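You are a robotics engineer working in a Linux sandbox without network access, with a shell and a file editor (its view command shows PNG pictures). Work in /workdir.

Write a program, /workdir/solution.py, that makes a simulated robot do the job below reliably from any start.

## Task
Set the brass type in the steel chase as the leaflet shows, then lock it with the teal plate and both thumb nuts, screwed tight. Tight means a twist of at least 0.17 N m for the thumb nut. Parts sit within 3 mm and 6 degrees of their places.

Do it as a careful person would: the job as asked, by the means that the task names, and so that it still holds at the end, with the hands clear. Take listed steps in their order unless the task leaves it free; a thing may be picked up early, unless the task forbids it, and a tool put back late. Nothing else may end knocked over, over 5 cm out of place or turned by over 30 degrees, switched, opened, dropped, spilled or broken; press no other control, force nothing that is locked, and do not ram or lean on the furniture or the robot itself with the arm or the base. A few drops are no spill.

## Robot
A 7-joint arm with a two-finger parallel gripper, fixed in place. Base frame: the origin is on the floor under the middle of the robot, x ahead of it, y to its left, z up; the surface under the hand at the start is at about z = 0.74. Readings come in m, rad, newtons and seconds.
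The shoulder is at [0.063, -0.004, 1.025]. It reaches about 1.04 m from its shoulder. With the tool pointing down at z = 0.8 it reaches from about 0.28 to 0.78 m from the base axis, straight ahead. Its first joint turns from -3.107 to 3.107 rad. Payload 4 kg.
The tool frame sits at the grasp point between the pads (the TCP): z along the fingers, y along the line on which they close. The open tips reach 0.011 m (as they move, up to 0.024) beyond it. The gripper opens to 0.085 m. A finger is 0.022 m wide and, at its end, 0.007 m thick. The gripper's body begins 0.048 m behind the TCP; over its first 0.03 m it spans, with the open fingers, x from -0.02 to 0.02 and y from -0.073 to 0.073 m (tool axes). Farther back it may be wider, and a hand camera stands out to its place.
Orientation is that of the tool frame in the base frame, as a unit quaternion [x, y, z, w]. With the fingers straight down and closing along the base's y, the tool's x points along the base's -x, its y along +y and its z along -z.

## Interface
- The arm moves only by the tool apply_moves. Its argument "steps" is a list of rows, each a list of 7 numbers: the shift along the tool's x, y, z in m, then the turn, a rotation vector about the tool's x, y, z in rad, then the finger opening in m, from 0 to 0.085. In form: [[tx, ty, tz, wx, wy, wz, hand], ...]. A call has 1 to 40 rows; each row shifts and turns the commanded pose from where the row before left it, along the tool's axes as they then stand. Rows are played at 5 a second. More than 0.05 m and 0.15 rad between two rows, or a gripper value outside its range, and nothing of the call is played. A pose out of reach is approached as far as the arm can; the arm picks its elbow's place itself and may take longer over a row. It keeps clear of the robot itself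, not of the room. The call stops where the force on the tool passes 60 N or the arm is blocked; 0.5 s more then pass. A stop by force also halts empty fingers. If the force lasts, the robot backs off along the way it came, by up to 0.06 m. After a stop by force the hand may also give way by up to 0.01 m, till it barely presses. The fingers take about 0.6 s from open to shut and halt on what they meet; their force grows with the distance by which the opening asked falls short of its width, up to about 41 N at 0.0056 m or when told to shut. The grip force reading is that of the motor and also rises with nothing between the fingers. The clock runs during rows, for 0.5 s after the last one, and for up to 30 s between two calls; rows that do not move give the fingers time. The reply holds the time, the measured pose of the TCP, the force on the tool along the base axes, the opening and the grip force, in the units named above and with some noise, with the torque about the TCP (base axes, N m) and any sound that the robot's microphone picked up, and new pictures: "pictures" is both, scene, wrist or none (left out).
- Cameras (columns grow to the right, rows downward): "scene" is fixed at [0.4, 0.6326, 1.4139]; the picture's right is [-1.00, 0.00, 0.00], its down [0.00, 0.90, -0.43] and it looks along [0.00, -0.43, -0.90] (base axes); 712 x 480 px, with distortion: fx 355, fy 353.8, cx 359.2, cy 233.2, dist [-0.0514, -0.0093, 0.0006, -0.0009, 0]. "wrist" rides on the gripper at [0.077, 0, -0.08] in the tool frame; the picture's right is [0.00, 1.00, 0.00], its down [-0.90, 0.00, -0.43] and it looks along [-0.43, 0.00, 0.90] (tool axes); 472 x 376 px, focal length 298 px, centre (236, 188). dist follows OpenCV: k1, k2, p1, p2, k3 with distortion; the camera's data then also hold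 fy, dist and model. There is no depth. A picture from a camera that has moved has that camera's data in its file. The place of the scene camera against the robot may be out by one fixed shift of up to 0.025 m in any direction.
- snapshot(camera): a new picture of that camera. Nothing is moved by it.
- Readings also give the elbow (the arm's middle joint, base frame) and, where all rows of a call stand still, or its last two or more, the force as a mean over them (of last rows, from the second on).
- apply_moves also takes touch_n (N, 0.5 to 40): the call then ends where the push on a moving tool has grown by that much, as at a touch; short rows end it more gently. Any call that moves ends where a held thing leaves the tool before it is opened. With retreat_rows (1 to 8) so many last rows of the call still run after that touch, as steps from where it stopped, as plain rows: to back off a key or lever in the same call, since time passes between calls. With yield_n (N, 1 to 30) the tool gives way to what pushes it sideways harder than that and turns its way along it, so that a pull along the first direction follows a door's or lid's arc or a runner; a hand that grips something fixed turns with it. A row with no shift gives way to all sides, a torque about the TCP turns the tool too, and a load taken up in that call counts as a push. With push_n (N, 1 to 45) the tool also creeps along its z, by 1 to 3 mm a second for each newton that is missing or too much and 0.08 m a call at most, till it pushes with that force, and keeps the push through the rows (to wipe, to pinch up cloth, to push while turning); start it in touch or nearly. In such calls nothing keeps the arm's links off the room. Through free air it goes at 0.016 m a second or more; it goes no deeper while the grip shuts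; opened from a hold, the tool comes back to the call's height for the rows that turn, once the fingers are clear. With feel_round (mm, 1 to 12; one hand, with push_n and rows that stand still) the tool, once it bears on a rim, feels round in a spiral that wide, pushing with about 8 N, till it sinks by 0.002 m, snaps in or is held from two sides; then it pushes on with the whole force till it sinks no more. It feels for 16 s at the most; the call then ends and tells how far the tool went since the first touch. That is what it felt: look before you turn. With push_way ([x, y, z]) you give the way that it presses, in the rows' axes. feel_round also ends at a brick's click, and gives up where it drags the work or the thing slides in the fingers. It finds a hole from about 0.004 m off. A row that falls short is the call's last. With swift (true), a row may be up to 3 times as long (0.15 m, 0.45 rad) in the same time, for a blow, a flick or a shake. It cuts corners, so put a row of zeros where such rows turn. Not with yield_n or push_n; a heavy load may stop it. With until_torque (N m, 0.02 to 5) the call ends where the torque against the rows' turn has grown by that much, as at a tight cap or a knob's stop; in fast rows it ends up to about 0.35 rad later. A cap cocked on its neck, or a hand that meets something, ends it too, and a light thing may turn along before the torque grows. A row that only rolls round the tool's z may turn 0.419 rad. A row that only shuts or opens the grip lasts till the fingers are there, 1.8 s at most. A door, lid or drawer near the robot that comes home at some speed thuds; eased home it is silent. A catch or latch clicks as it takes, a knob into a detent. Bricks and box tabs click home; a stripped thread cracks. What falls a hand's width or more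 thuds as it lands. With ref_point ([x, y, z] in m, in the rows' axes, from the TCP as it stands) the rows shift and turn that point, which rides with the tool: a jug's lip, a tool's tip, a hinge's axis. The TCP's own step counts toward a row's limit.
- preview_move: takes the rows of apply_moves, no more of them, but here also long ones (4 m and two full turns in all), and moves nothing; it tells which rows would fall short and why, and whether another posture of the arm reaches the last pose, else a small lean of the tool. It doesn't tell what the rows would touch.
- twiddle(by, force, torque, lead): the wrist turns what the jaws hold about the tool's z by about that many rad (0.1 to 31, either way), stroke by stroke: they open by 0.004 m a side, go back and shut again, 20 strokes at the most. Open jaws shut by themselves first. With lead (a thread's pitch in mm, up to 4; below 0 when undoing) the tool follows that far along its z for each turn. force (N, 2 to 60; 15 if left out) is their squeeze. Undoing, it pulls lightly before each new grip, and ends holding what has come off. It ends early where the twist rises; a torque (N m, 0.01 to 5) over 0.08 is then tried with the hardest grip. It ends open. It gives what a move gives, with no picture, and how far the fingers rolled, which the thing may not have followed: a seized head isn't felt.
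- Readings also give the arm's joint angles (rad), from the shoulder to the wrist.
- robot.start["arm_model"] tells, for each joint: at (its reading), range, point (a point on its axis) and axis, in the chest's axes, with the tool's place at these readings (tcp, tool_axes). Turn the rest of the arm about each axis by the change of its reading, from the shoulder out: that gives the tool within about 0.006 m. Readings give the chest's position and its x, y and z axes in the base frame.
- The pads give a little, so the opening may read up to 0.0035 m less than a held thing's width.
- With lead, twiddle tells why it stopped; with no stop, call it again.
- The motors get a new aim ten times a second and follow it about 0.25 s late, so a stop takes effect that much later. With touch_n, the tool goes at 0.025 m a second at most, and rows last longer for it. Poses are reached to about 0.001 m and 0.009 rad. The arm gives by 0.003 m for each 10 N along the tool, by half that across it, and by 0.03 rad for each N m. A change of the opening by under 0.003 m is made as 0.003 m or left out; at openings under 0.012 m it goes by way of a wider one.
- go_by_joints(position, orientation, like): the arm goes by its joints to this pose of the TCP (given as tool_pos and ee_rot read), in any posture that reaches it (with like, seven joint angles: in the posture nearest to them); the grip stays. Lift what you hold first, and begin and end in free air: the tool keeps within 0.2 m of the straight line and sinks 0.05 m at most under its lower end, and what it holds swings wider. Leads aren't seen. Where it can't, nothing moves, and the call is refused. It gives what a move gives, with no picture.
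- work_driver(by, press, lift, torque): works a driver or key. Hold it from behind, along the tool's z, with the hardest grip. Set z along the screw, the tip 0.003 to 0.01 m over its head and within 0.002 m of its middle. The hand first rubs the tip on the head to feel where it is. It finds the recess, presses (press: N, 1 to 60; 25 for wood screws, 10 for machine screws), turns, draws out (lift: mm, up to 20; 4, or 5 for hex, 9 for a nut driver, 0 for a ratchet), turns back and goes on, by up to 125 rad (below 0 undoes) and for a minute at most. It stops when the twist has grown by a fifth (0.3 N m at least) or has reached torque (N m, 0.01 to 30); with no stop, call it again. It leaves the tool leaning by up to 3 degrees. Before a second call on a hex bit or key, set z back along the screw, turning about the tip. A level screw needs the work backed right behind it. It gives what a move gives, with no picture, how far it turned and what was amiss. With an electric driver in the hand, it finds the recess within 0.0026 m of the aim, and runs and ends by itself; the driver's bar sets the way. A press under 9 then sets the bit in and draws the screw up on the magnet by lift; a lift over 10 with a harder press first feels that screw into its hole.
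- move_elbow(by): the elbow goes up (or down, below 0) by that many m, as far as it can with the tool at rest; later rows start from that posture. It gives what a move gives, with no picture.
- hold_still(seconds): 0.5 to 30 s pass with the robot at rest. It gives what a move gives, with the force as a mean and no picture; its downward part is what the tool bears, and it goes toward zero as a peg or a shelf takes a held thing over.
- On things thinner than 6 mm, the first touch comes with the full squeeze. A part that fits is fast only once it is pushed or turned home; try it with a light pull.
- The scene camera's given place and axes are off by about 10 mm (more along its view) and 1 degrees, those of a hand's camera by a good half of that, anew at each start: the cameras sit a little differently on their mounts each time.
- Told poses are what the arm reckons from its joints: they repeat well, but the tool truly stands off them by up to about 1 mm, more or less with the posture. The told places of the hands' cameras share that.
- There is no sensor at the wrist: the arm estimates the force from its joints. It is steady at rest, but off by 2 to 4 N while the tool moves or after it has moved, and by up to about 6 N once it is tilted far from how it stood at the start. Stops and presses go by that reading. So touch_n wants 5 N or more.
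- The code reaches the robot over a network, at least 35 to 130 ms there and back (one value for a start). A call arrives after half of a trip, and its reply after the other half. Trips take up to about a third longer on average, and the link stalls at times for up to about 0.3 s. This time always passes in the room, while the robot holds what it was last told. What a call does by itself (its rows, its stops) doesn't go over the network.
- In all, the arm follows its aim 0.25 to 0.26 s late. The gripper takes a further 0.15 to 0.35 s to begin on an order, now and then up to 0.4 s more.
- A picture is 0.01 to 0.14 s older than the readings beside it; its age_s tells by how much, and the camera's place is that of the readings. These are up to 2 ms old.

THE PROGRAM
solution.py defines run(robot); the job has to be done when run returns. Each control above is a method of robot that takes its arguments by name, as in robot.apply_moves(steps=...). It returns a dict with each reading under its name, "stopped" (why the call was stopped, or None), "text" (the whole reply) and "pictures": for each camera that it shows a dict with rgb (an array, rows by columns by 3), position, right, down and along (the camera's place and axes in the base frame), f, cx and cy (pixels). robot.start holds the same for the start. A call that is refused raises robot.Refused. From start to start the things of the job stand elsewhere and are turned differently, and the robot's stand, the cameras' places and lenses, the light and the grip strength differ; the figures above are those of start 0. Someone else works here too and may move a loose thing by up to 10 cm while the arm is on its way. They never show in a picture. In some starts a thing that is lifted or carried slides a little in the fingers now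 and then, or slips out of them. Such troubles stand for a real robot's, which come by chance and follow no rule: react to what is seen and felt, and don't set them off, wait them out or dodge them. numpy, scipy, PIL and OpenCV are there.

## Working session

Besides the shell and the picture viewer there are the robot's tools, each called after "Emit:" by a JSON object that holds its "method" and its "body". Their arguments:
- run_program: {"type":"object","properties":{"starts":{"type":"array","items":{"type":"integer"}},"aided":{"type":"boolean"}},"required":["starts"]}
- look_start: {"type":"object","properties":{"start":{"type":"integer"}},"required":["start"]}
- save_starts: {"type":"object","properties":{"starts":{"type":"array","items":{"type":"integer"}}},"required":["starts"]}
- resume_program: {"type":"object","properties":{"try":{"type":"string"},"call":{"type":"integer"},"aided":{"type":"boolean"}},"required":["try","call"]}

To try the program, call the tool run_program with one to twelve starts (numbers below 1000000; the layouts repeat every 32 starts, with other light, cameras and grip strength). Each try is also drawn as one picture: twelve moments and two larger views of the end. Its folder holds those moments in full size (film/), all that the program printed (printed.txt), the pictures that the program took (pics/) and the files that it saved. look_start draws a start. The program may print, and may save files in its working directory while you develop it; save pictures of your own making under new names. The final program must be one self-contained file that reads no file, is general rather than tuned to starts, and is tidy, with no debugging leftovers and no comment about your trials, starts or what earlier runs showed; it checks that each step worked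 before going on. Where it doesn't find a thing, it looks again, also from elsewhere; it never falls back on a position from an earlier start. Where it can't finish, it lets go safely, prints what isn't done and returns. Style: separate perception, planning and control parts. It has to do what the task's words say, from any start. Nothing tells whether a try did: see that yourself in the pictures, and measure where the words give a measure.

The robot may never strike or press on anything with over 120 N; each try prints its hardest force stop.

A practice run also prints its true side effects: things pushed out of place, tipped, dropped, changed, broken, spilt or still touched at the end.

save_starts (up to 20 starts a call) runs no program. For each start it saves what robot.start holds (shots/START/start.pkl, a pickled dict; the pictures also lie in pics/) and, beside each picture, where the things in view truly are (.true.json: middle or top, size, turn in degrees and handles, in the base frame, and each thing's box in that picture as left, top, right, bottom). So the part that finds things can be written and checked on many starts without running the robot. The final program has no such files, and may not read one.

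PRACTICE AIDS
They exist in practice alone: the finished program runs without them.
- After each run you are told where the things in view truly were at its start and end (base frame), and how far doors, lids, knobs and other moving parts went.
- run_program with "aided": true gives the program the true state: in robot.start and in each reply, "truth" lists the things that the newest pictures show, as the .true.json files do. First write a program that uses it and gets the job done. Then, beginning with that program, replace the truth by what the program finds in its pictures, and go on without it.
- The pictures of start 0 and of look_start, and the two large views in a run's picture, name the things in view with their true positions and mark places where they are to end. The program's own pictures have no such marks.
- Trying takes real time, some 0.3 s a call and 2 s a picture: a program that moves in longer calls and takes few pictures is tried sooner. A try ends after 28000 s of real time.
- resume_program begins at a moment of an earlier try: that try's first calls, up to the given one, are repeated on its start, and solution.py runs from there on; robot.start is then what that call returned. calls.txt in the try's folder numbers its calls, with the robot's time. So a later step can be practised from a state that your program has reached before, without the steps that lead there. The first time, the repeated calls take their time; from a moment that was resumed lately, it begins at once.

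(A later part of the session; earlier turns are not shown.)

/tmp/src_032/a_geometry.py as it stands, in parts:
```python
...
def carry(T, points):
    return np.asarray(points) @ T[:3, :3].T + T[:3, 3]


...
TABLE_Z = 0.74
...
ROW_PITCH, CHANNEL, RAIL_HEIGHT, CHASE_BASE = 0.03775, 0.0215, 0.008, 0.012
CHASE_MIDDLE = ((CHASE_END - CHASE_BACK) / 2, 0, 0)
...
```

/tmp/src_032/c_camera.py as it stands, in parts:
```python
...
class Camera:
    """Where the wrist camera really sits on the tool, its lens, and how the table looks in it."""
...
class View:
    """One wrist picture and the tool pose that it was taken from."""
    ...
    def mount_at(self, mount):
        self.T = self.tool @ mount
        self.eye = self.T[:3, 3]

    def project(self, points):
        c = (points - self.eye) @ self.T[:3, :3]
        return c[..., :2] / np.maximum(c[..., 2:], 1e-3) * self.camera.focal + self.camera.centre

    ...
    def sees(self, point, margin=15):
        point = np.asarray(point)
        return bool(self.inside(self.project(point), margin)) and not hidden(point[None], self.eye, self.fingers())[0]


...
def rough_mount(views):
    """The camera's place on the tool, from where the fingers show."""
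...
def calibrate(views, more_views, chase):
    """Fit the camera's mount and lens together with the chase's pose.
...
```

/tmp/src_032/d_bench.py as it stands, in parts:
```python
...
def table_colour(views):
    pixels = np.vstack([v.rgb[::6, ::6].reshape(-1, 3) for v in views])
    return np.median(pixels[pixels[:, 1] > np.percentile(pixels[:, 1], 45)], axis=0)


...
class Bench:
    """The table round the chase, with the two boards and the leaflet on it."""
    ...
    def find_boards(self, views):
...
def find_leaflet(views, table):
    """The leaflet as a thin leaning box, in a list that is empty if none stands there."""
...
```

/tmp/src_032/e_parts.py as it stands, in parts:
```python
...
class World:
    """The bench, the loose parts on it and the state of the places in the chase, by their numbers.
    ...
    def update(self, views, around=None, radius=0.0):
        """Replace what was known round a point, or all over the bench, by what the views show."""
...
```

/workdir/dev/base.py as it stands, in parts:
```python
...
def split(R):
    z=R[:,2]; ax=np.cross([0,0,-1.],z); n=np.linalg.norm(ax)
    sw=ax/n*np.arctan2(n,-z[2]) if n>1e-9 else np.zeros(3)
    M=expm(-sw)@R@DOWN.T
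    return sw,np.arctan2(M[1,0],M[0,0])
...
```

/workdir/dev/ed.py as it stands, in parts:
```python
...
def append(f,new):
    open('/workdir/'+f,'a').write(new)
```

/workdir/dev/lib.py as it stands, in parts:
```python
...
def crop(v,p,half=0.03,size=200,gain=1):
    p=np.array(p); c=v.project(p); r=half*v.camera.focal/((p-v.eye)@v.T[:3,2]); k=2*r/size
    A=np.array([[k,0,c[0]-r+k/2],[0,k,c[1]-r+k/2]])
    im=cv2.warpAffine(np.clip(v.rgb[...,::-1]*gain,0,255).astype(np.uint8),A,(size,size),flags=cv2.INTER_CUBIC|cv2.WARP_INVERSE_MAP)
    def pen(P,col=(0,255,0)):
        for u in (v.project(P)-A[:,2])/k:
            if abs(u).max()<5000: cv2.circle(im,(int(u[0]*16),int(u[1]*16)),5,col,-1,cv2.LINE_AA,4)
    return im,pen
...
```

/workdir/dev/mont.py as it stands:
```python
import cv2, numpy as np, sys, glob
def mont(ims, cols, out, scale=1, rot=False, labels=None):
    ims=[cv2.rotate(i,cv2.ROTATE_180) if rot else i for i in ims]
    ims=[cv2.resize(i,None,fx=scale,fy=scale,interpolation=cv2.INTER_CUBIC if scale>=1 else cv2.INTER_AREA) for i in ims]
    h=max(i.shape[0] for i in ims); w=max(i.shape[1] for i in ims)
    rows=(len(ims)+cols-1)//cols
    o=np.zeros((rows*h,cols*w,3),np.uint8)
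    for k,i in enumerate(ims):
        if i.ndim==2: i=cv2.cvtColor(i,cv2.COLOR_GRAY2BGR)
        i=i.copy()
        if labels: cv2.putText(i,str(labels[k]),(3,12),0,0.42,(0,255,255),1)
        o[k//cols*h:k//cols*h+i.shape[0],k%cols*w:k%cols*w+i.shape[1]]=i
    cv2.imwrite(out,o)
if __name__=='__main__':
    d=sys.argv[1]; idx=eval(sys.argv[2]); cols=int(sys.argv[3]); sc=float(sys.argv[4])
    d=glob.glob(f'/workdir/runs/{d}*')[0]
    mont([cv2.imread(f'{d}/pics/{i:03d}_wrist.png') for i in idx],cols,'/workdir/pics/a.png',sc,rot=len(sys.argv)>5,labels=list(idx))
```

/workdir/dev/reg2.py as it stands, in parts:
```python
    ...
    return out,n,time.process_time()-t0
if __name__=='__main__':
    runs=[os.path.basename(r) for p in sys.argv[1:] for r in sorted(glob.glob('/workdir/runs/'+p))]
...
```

View /workdir/runs/032_start113/film.png

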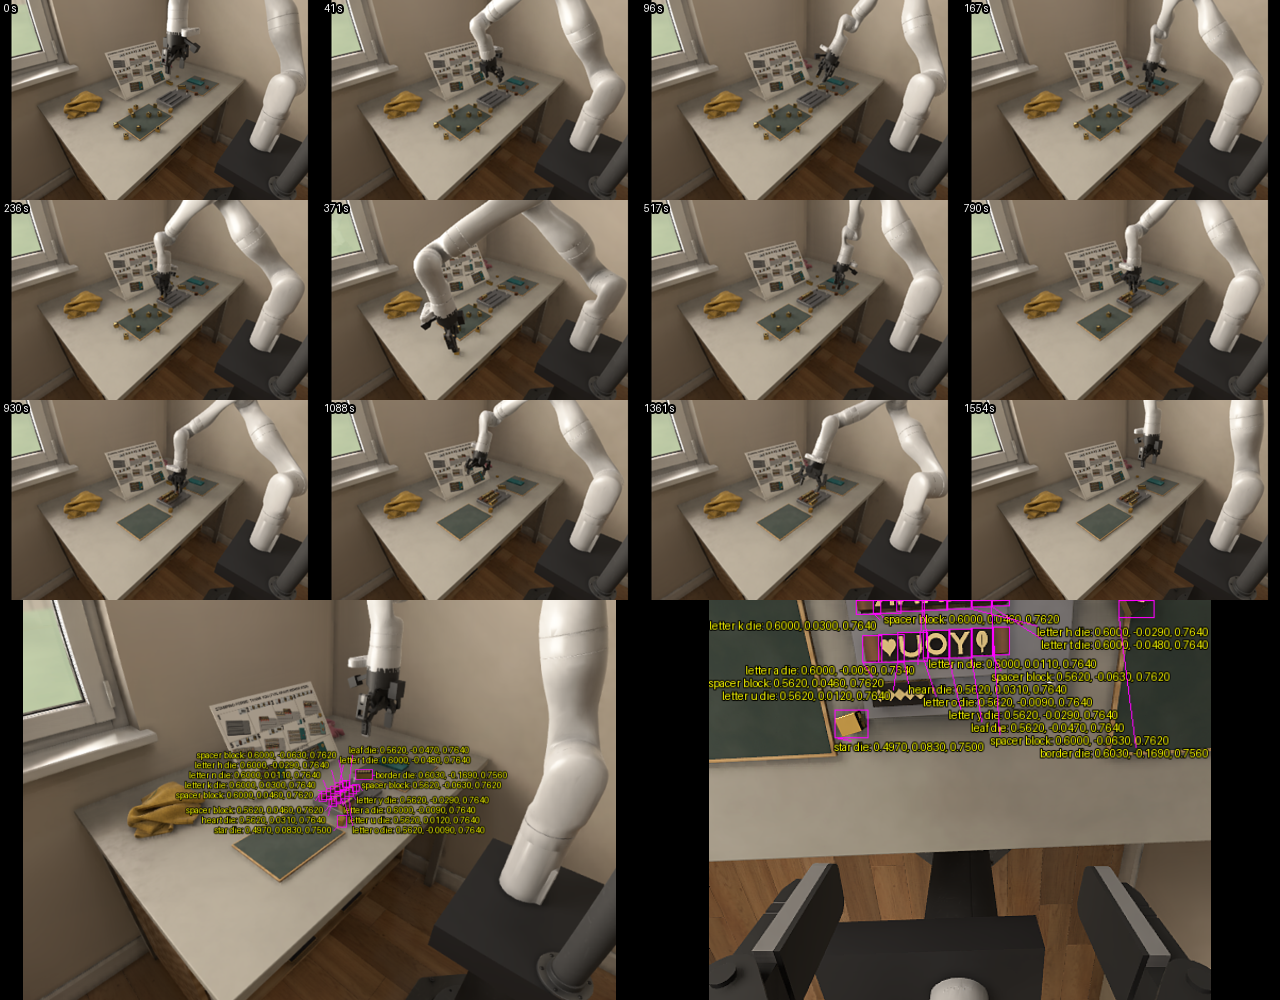

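View /workdir/runs/032_start123/film.png

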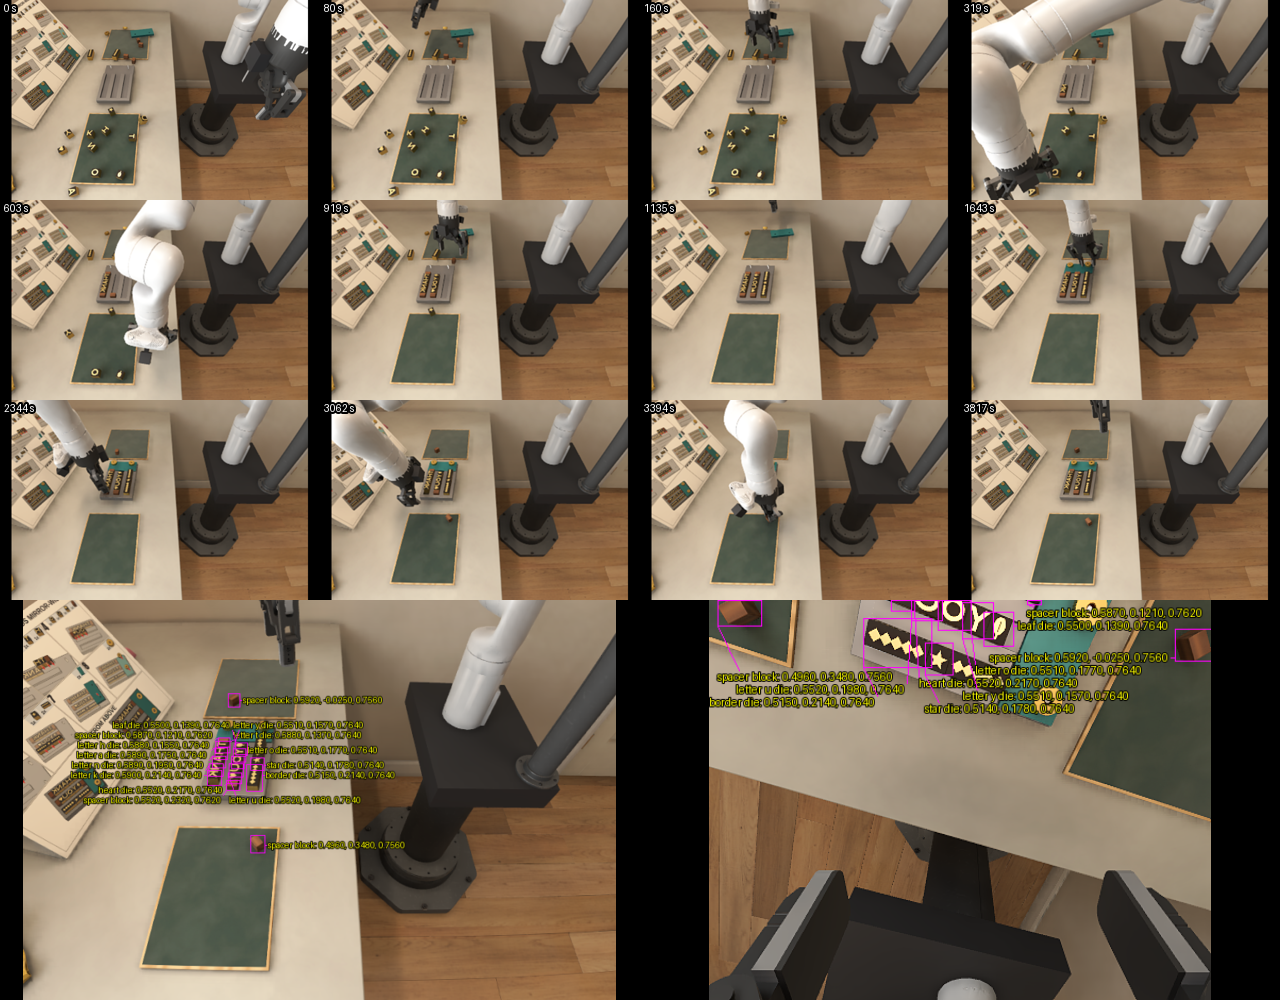

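```bash
cd /workdir/dev; cat ../runs/032_start123/pics/003_wrist.json | head -c 900; echo; grep -v apply_moves ../runs/032_start123/calls.txt | head -60 | tr '\n' ';'; echo; cat mock3.py | head -60; cat > t91.py <<'E'
from lib import *
import json
def load(run,a,b):
    out=[]
    for f in sorted(glob.glob(f'/workdir/runs/{run}/pics/*_wrist.png'),key=lambda f:int(os.path.basename(f).split('_')[0])):
        k=int(os.path.basename(f).split('_')[0])
        if a<=k<=b: out.append((k,cv2.imread(f),json.load(open(f[:-3]+'json'))))
    return out
if __name__=='__main__':
    P=load(sys.argv[1],int(sys.argv[2]),int(sys.argv[3]))[::int(sys.argv[4]) if len(sys.argv)>4 else 1]
    ims=[]
    for k,im,j in P[:30]:
        im=cv2.resize(im,(283,225)); cv2.putText(im,str(k),(3,14),0,.5,(0,255,255),1); ims.append(im)
    while len(ims)%6: ims.append(ims[0]*0)
    cv2.imwrite('/tmp/w.png',np.vstack([np.hstack(ims[i:i+6]) for i in range(0,len(ims),6)])); print([k for k,_,_ in P])
E
```

```text
{"position": [0.5426, 0.2639, 1.1301], "right": [0.4819, -0.8763, 0.0027], "down": [-0.8763, -0.4819, 0.0034], "along": [-0.0017, -0.0041, -1.0], "f": 298.0, "cx": 236.0, "cy": 188.0, "age_s": 0.016}
1 6.2 s go_by_joints;15 30.8 s move_elbow;20 38.8 s move_elbow;27 48.4 s move_elbow;30 53.0 s move_elbow;53 92.8 s move_elbow;80 163.7 s move_elbow;99 193.0 s move_elbow;112 220.7 s move_elbow;129 248.4 s move_elbow;132 252.5 s move_elbow;139 270.5 s move_elbow;146 283.3 s move_elbow;153 293.5 s move_elbow;181 343.4 s move_elbow;188 357.1 s move_elbow;211 396.4 s move_elbow;240 445.6 s move_elbow;251 463.3 s move_elbow;259 480.4 s move_elbow;276 507.6 s move_elbow;283 522.2 s move_elbow;300 549.9 s move_elbow;325 597.0 s move_elbow;343 625.1 s move_elbow;350 639.9 s move_elbow;364 666.1 s move_elbow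;370 679.3 s move_elbow;387 707.8 s move_elbow;394 721.4 s move_elbow;407 747.1 s move_elbow;413 760.1 s move_elbow;448 820.3 s move_elbow;451 825.1 s move_elbow;457 838.3 s move_elbow;480 875.1 s move_elbow;505 918.8 s move_elbow;523 946.4 s move_elbow;530 960.3 s move_elbow;537 969.8 s move_elbow;550 990.3 s move_elbow;574 1031.1 s move_elbow;582 1045.8 s move_elbow;599 1080.6 s move_elbow;618 1109.5 s move_elbow;621 1114.0 s move_elbow;632 1136.6 s move_elbow;635 1145.6 s move_elbow;642 1156.0 s move_elbow;651 1178.6 s move_elbow;662 1199.7 s move_elbow;669 1215.4 s move_elbow;686 1250.8 s move_elbow;693 1266.8 s move_elbow;700 1307.7 s twiddle;702 1368.1 s twiddle;704 1428.8 s twiddle;706 1471.0 s twiddle;717 1503.0 s twiddle;718 1518.0 s twiddle;
"""Dry run: real survey pictures, then stubs for what cannot be mocked."""
from mock2 import *
os.chdir('/tmp'); G=runpy.run_path('/workdir/solution.py'); g=G['run'].__globals__
m=Mock(sys.argv[1]); arm=g['Arm'](m); W,V=g['get_bearings'](arm); J=g['Job'](arm,W); J.first_survey(V)
print(len(W.loose),len(g['LOG']))
held=[None]
def rep(pic=False,_r=m.rep):
    d=_r(pic); d['opening']=max(arm.aim,J.hand.grasp.width if J.hand.held else 0) if not held[0] else held[0]; return d
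m.rep=rep
_g=g['Arm'].grip
def grip(s,o,rest=3):
    held[0]=o+.008 if o<s.aim else None; _g(s,o,rest)
g['Arm'].grip=grip
g['World'].check_place=lambda w,n,v:w.filled.add(n)
g['Arm'].twiddle=lambda s,*a:(held.__setitem__(0,None),True)[1]
g['confirm']=lambda p,*a:p; g['World'].update=lambda w,v,p=None,r=0:[(w.started.__setitem__(n,w.in_place(n)) if n>17 else w.filled.add(n)) for n in (17,18,19) if p is not None and np.allclose(p,w.in_place(n).p)]; g['World'].refit_chase=lambda *a:True
def fs(s,place,rim): s.bring(place); s.creep(s.over_place(place,rim-.003))
g['Hand'].find_studs=fs
names=[k.name for k,_ in PLACES]
for p in W.loose:
    if p.known: names.remove(p.kind.name)
for p in W.loose:
    if not p.known and names: p.kind=g['KINDS'][names.pop()]; p.known=True
J.work(); J.finish(); print('done',len(g['LOG']))
```

View /tmp/v.png

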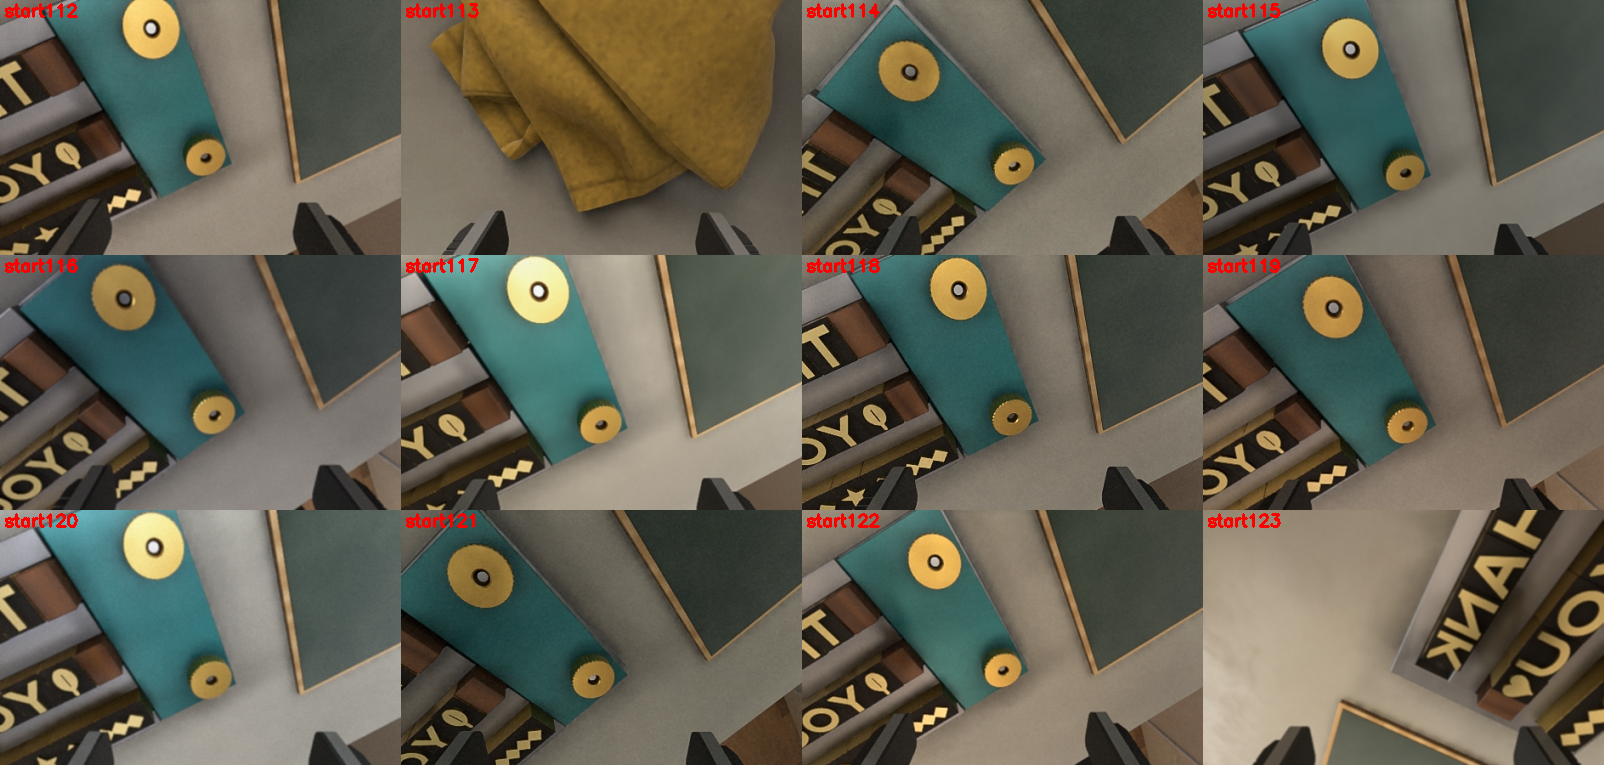

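```bash
cd /workdir/dev; python3 t91.py 032_start123 680 800; sed -n 695,800p ../runs/032_start123/calls.txt | grep -v "apply_moves\|elbow" | tr '\n' ';'; echo; grep twiddle ../runs/032_start123/calls.txt | tr '\n' ';'; echo; grep twiddle ../runs/032_start122/calls.txt | tr '\n' ';'; echo; sed -n '/^class Camera/,/^def /p' ../src/c_camera.py | head -120; sed -n 255,331p ../src/e_parts.py
```

```text
[680, 682, 684, 687, 690, 693, 700, 713, 715, 718, 721, 723, 725, 728, 738, 740, 742, 745, 753, 769, 771, 773, 781, 783, 785, 787, 789, 791, 794]
700 1307.7 s twiddle;702 1368.1 s twiddle;704 1428.8 s twiddle;706 1471.0 s twiddle;717 1503.0 s twiddle;718 1518.0 s twiddle;763 1643.0 s twiddle;765 1703.2 s twiddle;767 1763.9 s twiddle;769 1805.2 s twiddle;782 1903.7 s twiddle;784 1906.8 s twiddle;786 1909.8 s twiddle;788 1912.9 s twiddle;790 1915.9 s twiddle;792 1919.0 s twiddle;
700 1307.7 s twiddle;702 1368.1 s twiddle;704 1428.8 s twiddle;706 1471.0 s twiddle;717 1503.0 s twiddle;718 1518.0 s twiddle;763 1643.0 s twiddle;765 1703.2 s twiddle;767 1763.9 s twiddle;769 1805.2 s twiddle;782 1903.7 s twiddle;784 1906.8 s twiddle;786 1909.8 s twiddle;788 1912.9 s twiddle;790 1915.9 s twiddle;792 1919.0 s twiddle;
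756 1419.5 s twiddle;758 1480.0 s twiddle;760 1541.0 s twiddle;762 1582.7 s twiddle;773 1612.9 s twiddle;774 1627.3 s twiddle;818 1737.3 s twiddle;820 1797.4 s twiddle;822 1857.8 s twiddle;824 1899.6 s twiddle;837 1935.0 s twiddle;838 1949.8 s twiddle;
class Camera:
    """Where the wrist camera really sits on the tool, its lens, and how the table looks in it."""

    def __init__(self, picture):
        self.mount = CAMERA_MOUNT
        self.focal = picture["f"]
        self.centre = np.array([picture["cx"], picture["cy"]]) - 0.5
        self.table_colour = None


class View:
    """One wrist picture and the tool pose that it was taken from."""

    def __init__(self, reply, camera):
        picture = reply["pictures"]["wrist"]
        u, _, v = np.linalg.svd(np.array([picture["right"], picture["down"], picture["along"]]).T)
        self.tool = pose(u @ v, picture["position"]) @ inverse(CAMERA_MOUNT)
        self.opening = reply["opening"]
        self.rgb = picture["rgb"].astype(np.float32)
        self.light = np.minimum(self.rgb[..., 0], self.rgb[..., 1]) ** np.float32(1.5)
        self.camera = camera
        self.mount_at(camera.mount)

    def mount_at(self, mount):
        self.T = self.tool @ mount
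        self.eye = self.T[:3, 3]

    def project(self, points):
        c = (points - self.eye) @ self.T[:3, :3]
        return c[..., :2] / np.maximum(c[..., 2:], 1e-3) * self.camera.focal + self.camera.centre

    def rays(self, pixels):
        xy = (np.asarray(pixels, float) - self.camera.centre) / self.camera.focal
        return np.concatenate([xy, np.ones(xy.shape[:-1] + (1,))], -1) @ self.T[:3, :3].T

    def on_level(self, pixels, z):
        rays = self.rays(pixels)
        return self.eye + rays * ((z - self.eye[2]) / rays[..., 2:])

    def inside(self, pixels, margin=3):
        rows, columns = self.rgb.shape[:2]
        u, v = pixels[..., 0], pixels[..., 1]
        return (u > margin) & (u < columns - 1 - margin) & (v > margin) & (v < rows - 1 - margin)

    def fingers(self, margin=1.5 * MM):
        return finger_boxes(self.opening, self.tool, margin)

    def sees(self, point, margin=15):
        point = np.asarray(point)
        return bool(self.inside(self.project(point), margin)) and not hidden(point[None], self.eye, self.fingers())[0]


def sample(image, pixels, smooth=cv2.INTER_LINEAR, border=cv2.BORDER_REPLICATE):
    def contrast(Rs, ps):
        lights = [cv2.remap(v.light, *project_many(v, rings, Rs, ps), cv2.INTER_LINEAR) for v in views]
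        ratios = [light[:, :8].mean(1) / (np.sort(light[:, 8:])[:, :4].mean(1) + 1) for light in lights]
        return 1 - np.minimum(ratios, 1.5).mean(0)

    span = np.arange(-12, 12.1, 1.2) * MM
    heights = np.arange(0.011, bench.ground(spot[None])[0] - bench.table + 0.028, 3 * MM)
    ps = (*spot[:2], bench.table) + np.array(list(itertools.product(span, span, heights)))
    start = pose(p=ps[contrast(np.tile(np.eye(3), (len(ps), 1, 1)), ps).argmax()])
    top, score = climb(contrast, start, np.array([MM] * 3 + [0] * 3), 4)
    if score < 0.45:
        return None
    leans = [np.zeros(3)] + [0.33 * level(a) for a in np.radians(np.arange(0, 360, 60))]
    guesses = [Part(kind, top @ pose(turn(lean)) @ shift(z=-kind.half[2])) for lean in leans]
    nut, share = max((guess.fit(views, freely(2 * MM, 0.15)) for guess in guesses), key=lambda fit: fit[1])
    return nut if share > 0.35 else None


def streaks(part, views, covers):
    """How strongly the sides of a block show streaks that run along its y."""
    steps, strengths = np.linspace(-0.8, 0.8, 14), []
    for view, axis, sign in itertools.product(views, (0, 2), (-1, 1)):
        local = np.zeros((14, 14, 3))
        local[..., 1], local[..., 2 - axis], local[..., axis] = steps, steps[:, None], sign
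        points, to_eye = carry(part.T, local * part.kind.half), view.eye - part.p
        pixels = view.project(points)
        if (sign * part.T[:3, axis] @ to_eye > 0.4 * np.linalg.norm(to_eye) and view.inside(pixels).all()
                and not hidden(points.reshape(-1, 3), view.eye, covers + view.fingers()).any()):
            light = np.log(sample(cv2.GaussianBlur(view.rgb[..., :2].sum(-1), (0, 0), 1), pixels) + 8)
            near, far = [profile - np.polyval(np.polyfit(steps, profile, 1), steps)
                         for profile in (light[:, :7].mean(1), light[:, 7:].mean(1))]
            strengths.append(np.mean(near * far))
    return np.median(strengths or [0.0])


def by_grain(spacer, views, covers):
    """The pose of a spacer, whose section is square: the more upright one, unless the grain says otherwise."""
    twins = (spacer, spacer.at(spacer.T @ pose(rot_x(np.pi / 2))))
    upright, rolled = sorted(twins, key=lambda twin: -abs(twin.T[2, 2]))
    is_rolled = streaks(rolled, views, covers) > 0.0015 and streaks(upright, views, covers) < 0.0012
    return rolled.T if is_rolled else upright.T


def same_way_up(nut, before):
    """The pose of a nut, whose two ends look alike: as the nut that lay there before, if one did."""
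    is_over = any(old.kind is nut.kind and distance_across(old.p, nut.p) < 0.02 and old.T[:3, 2] @ nut.T[:3, 2] < -0.5
                  for old in before)
    return nut.turned_over().T if is_over else nut.T


def rough_poses(kind, rest, spot, evidence, bench):
    """The best of many poses in which a kind of part could rest near a spot."""
    offsets = np.linspace(-1, 1, 7) * (0.024 if kind.name == "border" else 0.008)
    steps = np.array(list(itertools.product(offsets, offsets, np.radians(np.arange(0, 180, 15)))))
    ps = (spot + steps) * (1, 1, 0)
    ps[:, 2] = bench.ground(ps) + abs(rest[2]) @ kind.half
    Rs = turn(steps[:, 2:] * UP) @ rest
    scores = skin_scores(kind.coarse_skin, Rs, ps, evidence)[0]
    return scores.max(), pose(Rs[scores.argmax()], ps[scores.argmax()])


def doubt_of(kind, T, evidence):
    """What a guess has to make up for by its size alone."""
    return 0.4 * skin_scores(kind.coarse_skin, T[None, :3, :3], T[None, :3, 3], evidence)[1, 0]


def merit(part, evidence):
    return part.score - doubt_of(part.kind, part.T, evidence)


def nut_on_rim(die, evidence, bench):
    """The nut that stands on its rim, if that explains the pictures far better than an unread die does."""
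    kind = KINDS["nut"]
    start = rough_poses(kind, rot_y(np.pi / 2), die.p, evidence, bench)[1]
    nut = Part(kind, *polish(kind, start, evidence, levelly(2 * MM, 0.12))[:2])
    is_better = nut.score > 1.05 * die.score and agreement_of(nut, evidence) > agreement_of(die, evidence) + 0.25
    return nut if is_better else None
```

View /tmp/w.png

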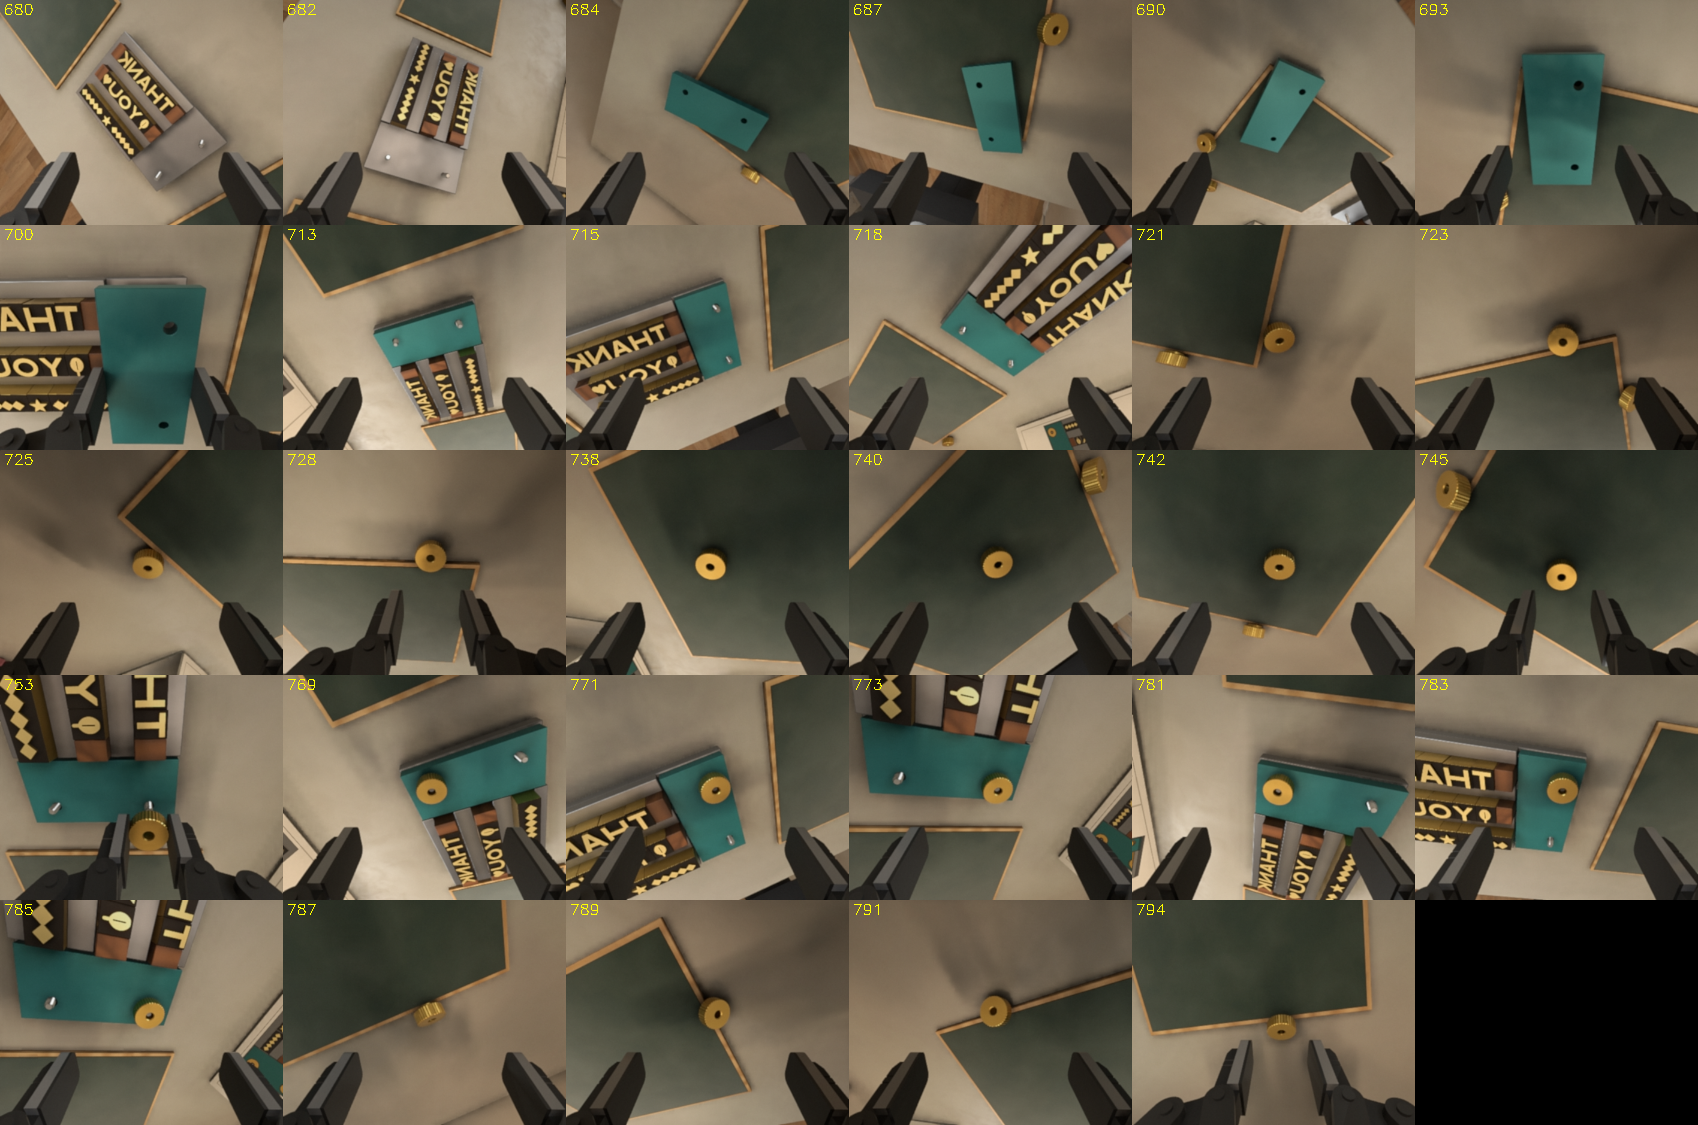

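```bash
cd /workdir/dev; python3 t91.py 032_start123 795 930; sed -n 758,815p ../runs/032_start123/calls.txt | tr '\n' ';' | sed 's/apply_moves/m/g'; echo; sed -n 816,840p ../runs/032_start122/calls.txt | tr '\n' ';' | sed 's/apply_moves/m/g'
```

```text
[805, 807, 810, 813, 819, 835, 838, 840, 860, 862, 864, 867, 870, 872, 874, 876, 878, 880, 883, 885, 887, 890, 892, 899, 901, 903, 905, 907, 909, 912, 914, 916, 919, 921, 923, 926]
758 1602.2 s m;759 1603.7 s m;760 1604.7 s m;761 1605.7 s m;762 1620.8 s m;763 1643.0 s twiddle;764 1644.0 s m;765 1703.2 s twiddle;766 1704.1 s m;767 1763.9 s twiddle;768 1764.8 s m;769 1805.2 s twiddle;770 1806.1 s m;771 1808.5 s m;772 1809.3 s m;773 1810.5 s move_elbow;774 1814.1 s m;775 1814.9 s m;776 1819.5 s m;777 1820.3 s m;778 1822.2 s move_elbow;779 1826.0 s m;780 1827.4 s m;781 1828.4 s m;782 1903.7 s twiddle;783 1904.7 s m;784 1906.8 s twiddle;785 1907.7 s m;786 1909.8 s twiddle;787 1910.8 s m;788 1912.9 s twiddle;789 1913.8 s m;790 1915.9 s twiddle;791 1916.9 s m;792 1919.0 s twiddle;793 1920.0 s m;794 1921.6 s move_elbow;795 1923.8 s m;796 1924.6 s m;797 1928.2 s m;798 1929.0 s m;799 1933.6 s m;800 1934.4 s m;801 1937.9 s move_elbow;802 1939.5 s m;803 1940.2 s m;804 1941.5 s move_elbow;805 1944.5 s m;806 1945.2 s m;807 1947.4 s m;808 1948.2 s m;809 1950.4 s m;810 1951.2 s m;811 1974.9 s m;812 1975.8 s m;813 1979.4 s m;814 1980.2 s m;815 1984.4 s m;
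816 1708.9 s m;817 1714.7 s m;818 1737.3 s twiddle;819 1738.3 s m;820 1797.4 s twiddle;821 1798.4 s m;822 1857.8 s twiddle;823 1858.7 s m;824 1899.6 s twiddle;825 1900.5 s m;826 1903.5 s m;827 1904.2 s m;828 1905.4 s move_elbow;829 1908.9 s m;830 1909.7 s m;831 1914.3 s m;832 1915.0 s m;833 1916.8 s move_elbow;834 1920.5 s m;835 1921.9 s m;836 1922.9 s m;837 1935.0 s twiddle;838 1949.8 s twiddle;839 1950.7 s m;840 1951.9 s move_elbow;
```

View /tmp/w.png

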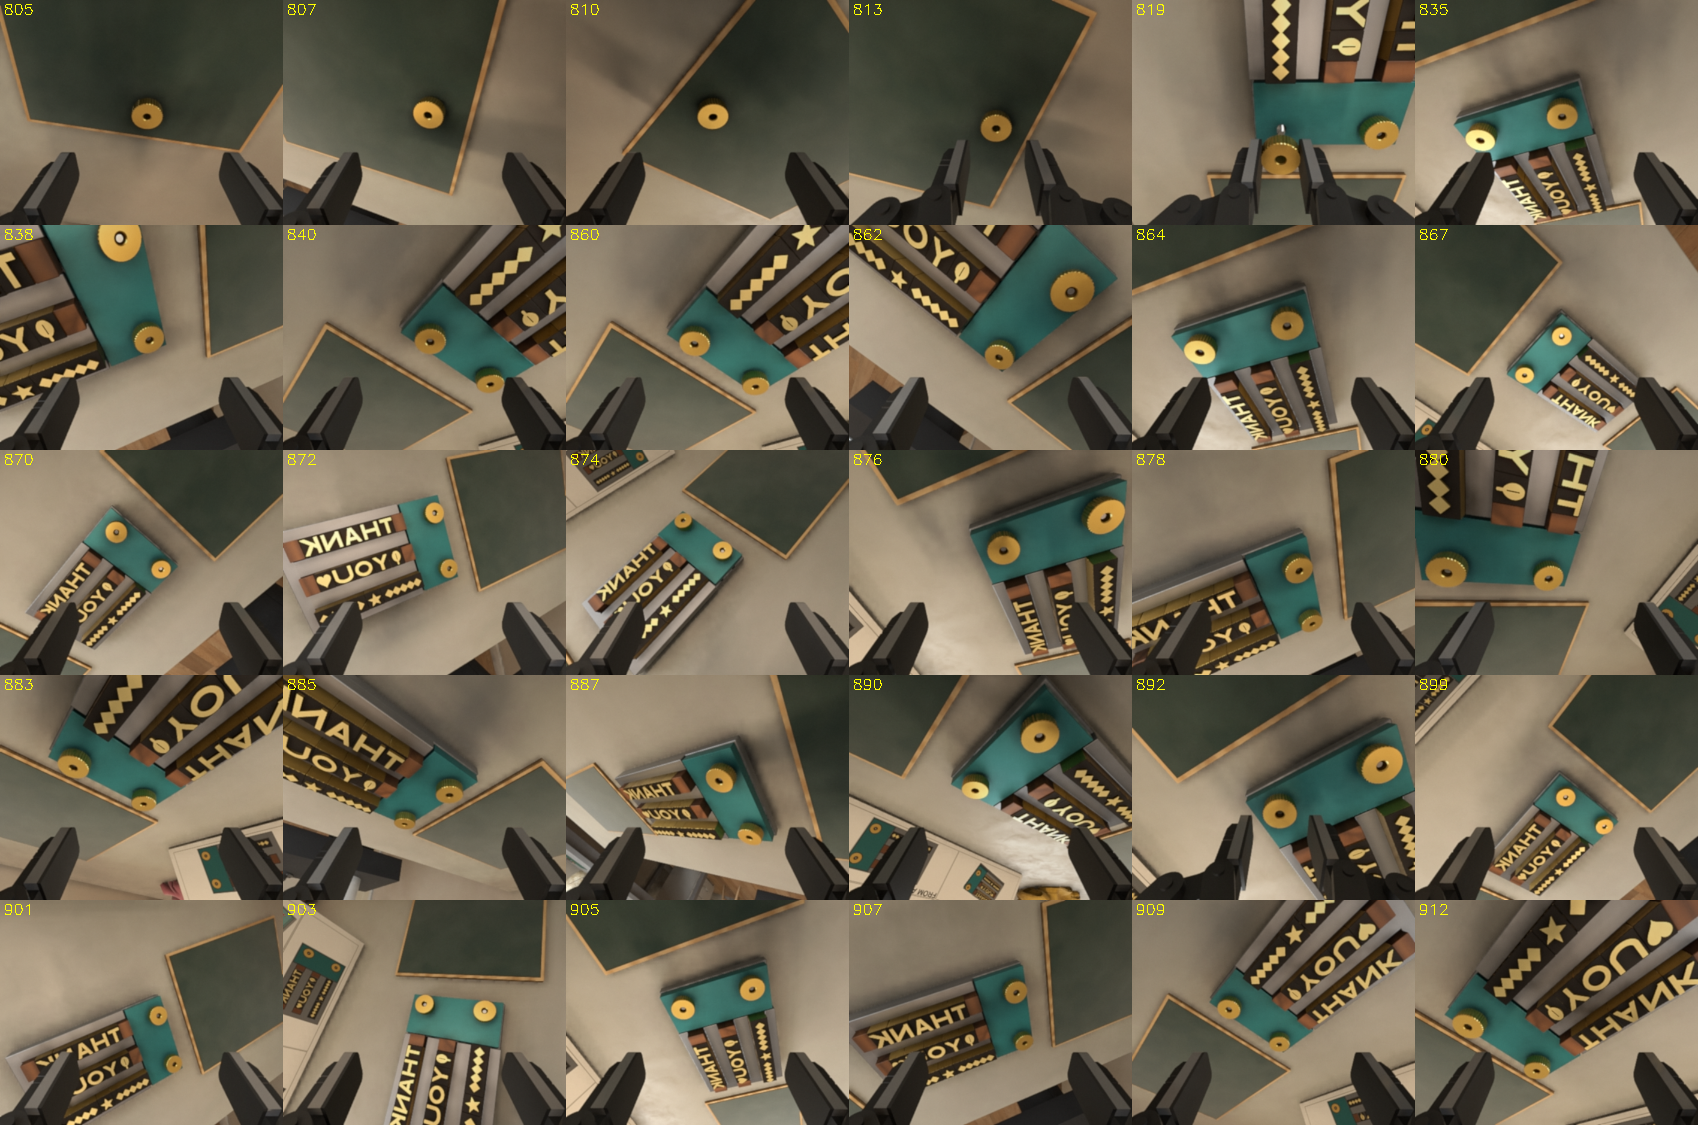

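```bash
cd /workdir/dev; cat > rb.py <<'E'
from t91 import *
def rebuild(run):
    P=load(run,1,99999); cam=Camera(P[0][2])
    V={k:View({'pictures':{'wrist':dict(j,rgb=im[...,::-1].copy())},'opening':.085},cam) for k,im,j in P}
    ks=list(V); L=[V[k] for k in ks]
    cam.mount=rough_mount(L[:3])
    for v in L: v.mount_at(cam.mount)
    score,chase=max(map(rough_chase,L[:3]),key=lambda m:m[0])
    n=next(i for i in range(3,20) if L[i].eye[2]<TABLE_Z+.27); high=L[:n]
    mid=carry(chase,CHASE_MIDDLE); m=next(i for i in range(n,40) if np.linalg.norm(L[i].project(mid)-cam.centre)>90); cv=L[n:m]
    _,chase=max(map(rough_chase,cv[1::2]),key=lambda m:m[0]); chase,share=calibrate(cv,high,chase)
    for v in L: v.mount_at(cam.mount)
    leaflet=find_leaflet(high,chase[2,3]-CHASE_BASE); sw=L[m:m+19]
    w=World(Bench(chase,leaflet)); seeing=[v for v in sw if v.sees(w.bench.middle)]
    chase,_=calibrate(cv+seeing,[v for v in sw if v not in seeing],w.chase); w.bench=Bench(chase,leaflet)
    for v in L: v.mount_at(cam.mount)
    cam.table_colour=table_colour(sw); w.bench.find_boards(sw)
    print(run,n,m,share,chase[:3,3])
    pickle.dump((cam.__dict__,w.bench.__dict__,ks[m:m+19]),open(f'/tmp/rb_{run}.pkl','wb'))
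def reload_(run,a,b):
    c,bd,sw=pickle.load(open(f'/tmp/rb_{run}.pkl','rb')); cam=Camera.__new__(Camera); cam.__dict__.update(c); B=Bench.__new__(Bench); B.__dict__.update(bd)
    return World(B),{k:View({'pictures':{'wrist':dict(j,rgb=im[...,::-1].copy())},'opening':.085},cam) for k,im,j in load(run,a,b)},sw
if __name__=='__main__': rebuild(sys.argv[1])
E
(python3 rb.py 032_start113 & python3 rb.py 032_start123; wait); cat > t92.py <<'E'
from rb import *
w,V,sw=reload_('032_start113',1,9999); star=np.array([.497,.083,.75])
ks=[k for k,v in V.items() if v.sees(star) and np.linalg.norm(v.eye-star)<.36]; print(sw,ks)
w.update([V[k] for k in sw])
for p in w.loose: print(p.kind.name,p.known,p.flat,(p.p*1000).round(),p.uprightness)
ims=[crop(V[k],star,.03,150)[0] for k in ks[:40]]
for im,k in zip(ims,ks): cv2.putText(im,str(k),(3,14),0,.5,(0,255,255),1)
while len(ims)%10: ims.append(ims[0]*0)
cv2.imwrite('/tmp/w.png',np.vstack([np.hstack(ims[i:i+10]) for i in range(0,len(ims),10)]))
E
time python3 t92.py
```

```text
032_start113 7 15 0.9632144878324844 [0.562 0.054 0.752]
032_start123 7 15 0.8730385164051355 [0.562 0.253 0.751]
[45, 47, 49, 52, 54, 57, 59, 62, 64, 67, 69, 72, 74, 76, 79, 81, 84, 86, 89] [22, 25, 27, 32, 36, 67, 69, 79, 81, 110, 186, 250, 252, 254, 257, 278, 280, 282, 285, 348, 358, 363, 375, 383, 419, 428, 474, 476, 481, 567, 578, 580, 582, 584, 587, 590, 592, 594, 597, 601, 604, 606, 608, 611, 614, 616, 619, 641, 643, 651, 654, 663, 665, 667, 669, 718, 720, 722, 728, 730, 739, 741, 743, 746, 769, 773, 783, 785, 788, 796, 799, 801, 804, 825, 827, 835, 837, 845, 848, 850, 852]
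plate True True [ 582. -309.  751.] 1
spacer True True [ 544. -221.  756.] 1
K False True [498.  83. 750.] 0
spacer True True [ 550. -152.  750.] 1
spacer True True [ 489. -164.  750.] 1
spacer True True [ 475. -281.  756.] 1
H True True [514. 153. 757.] 1
nut True True [ 564. -382.  752.] 1
U True False [446. 240. 754.] 1
K True True [661. 190. 751.] 1
O True True [521. 365. 751.] 1
border True True [ 714. -170.  751.] 1
border True False [ 603. -169.  756.] 1
heart True True [610. 251. 757.] 1
N True False [654. 234. 754.] 1
Y True True [552. 195. 757.] 1
A True False [614. 353. 754.] 1
nut True True [ 741. -301.  746.] 1
leaf True True [514. 297. 757.] 1
T True True [584. 113. 757.] 1
real	0m32.830s
user	0m31.941s
sys	0m1.492s
```

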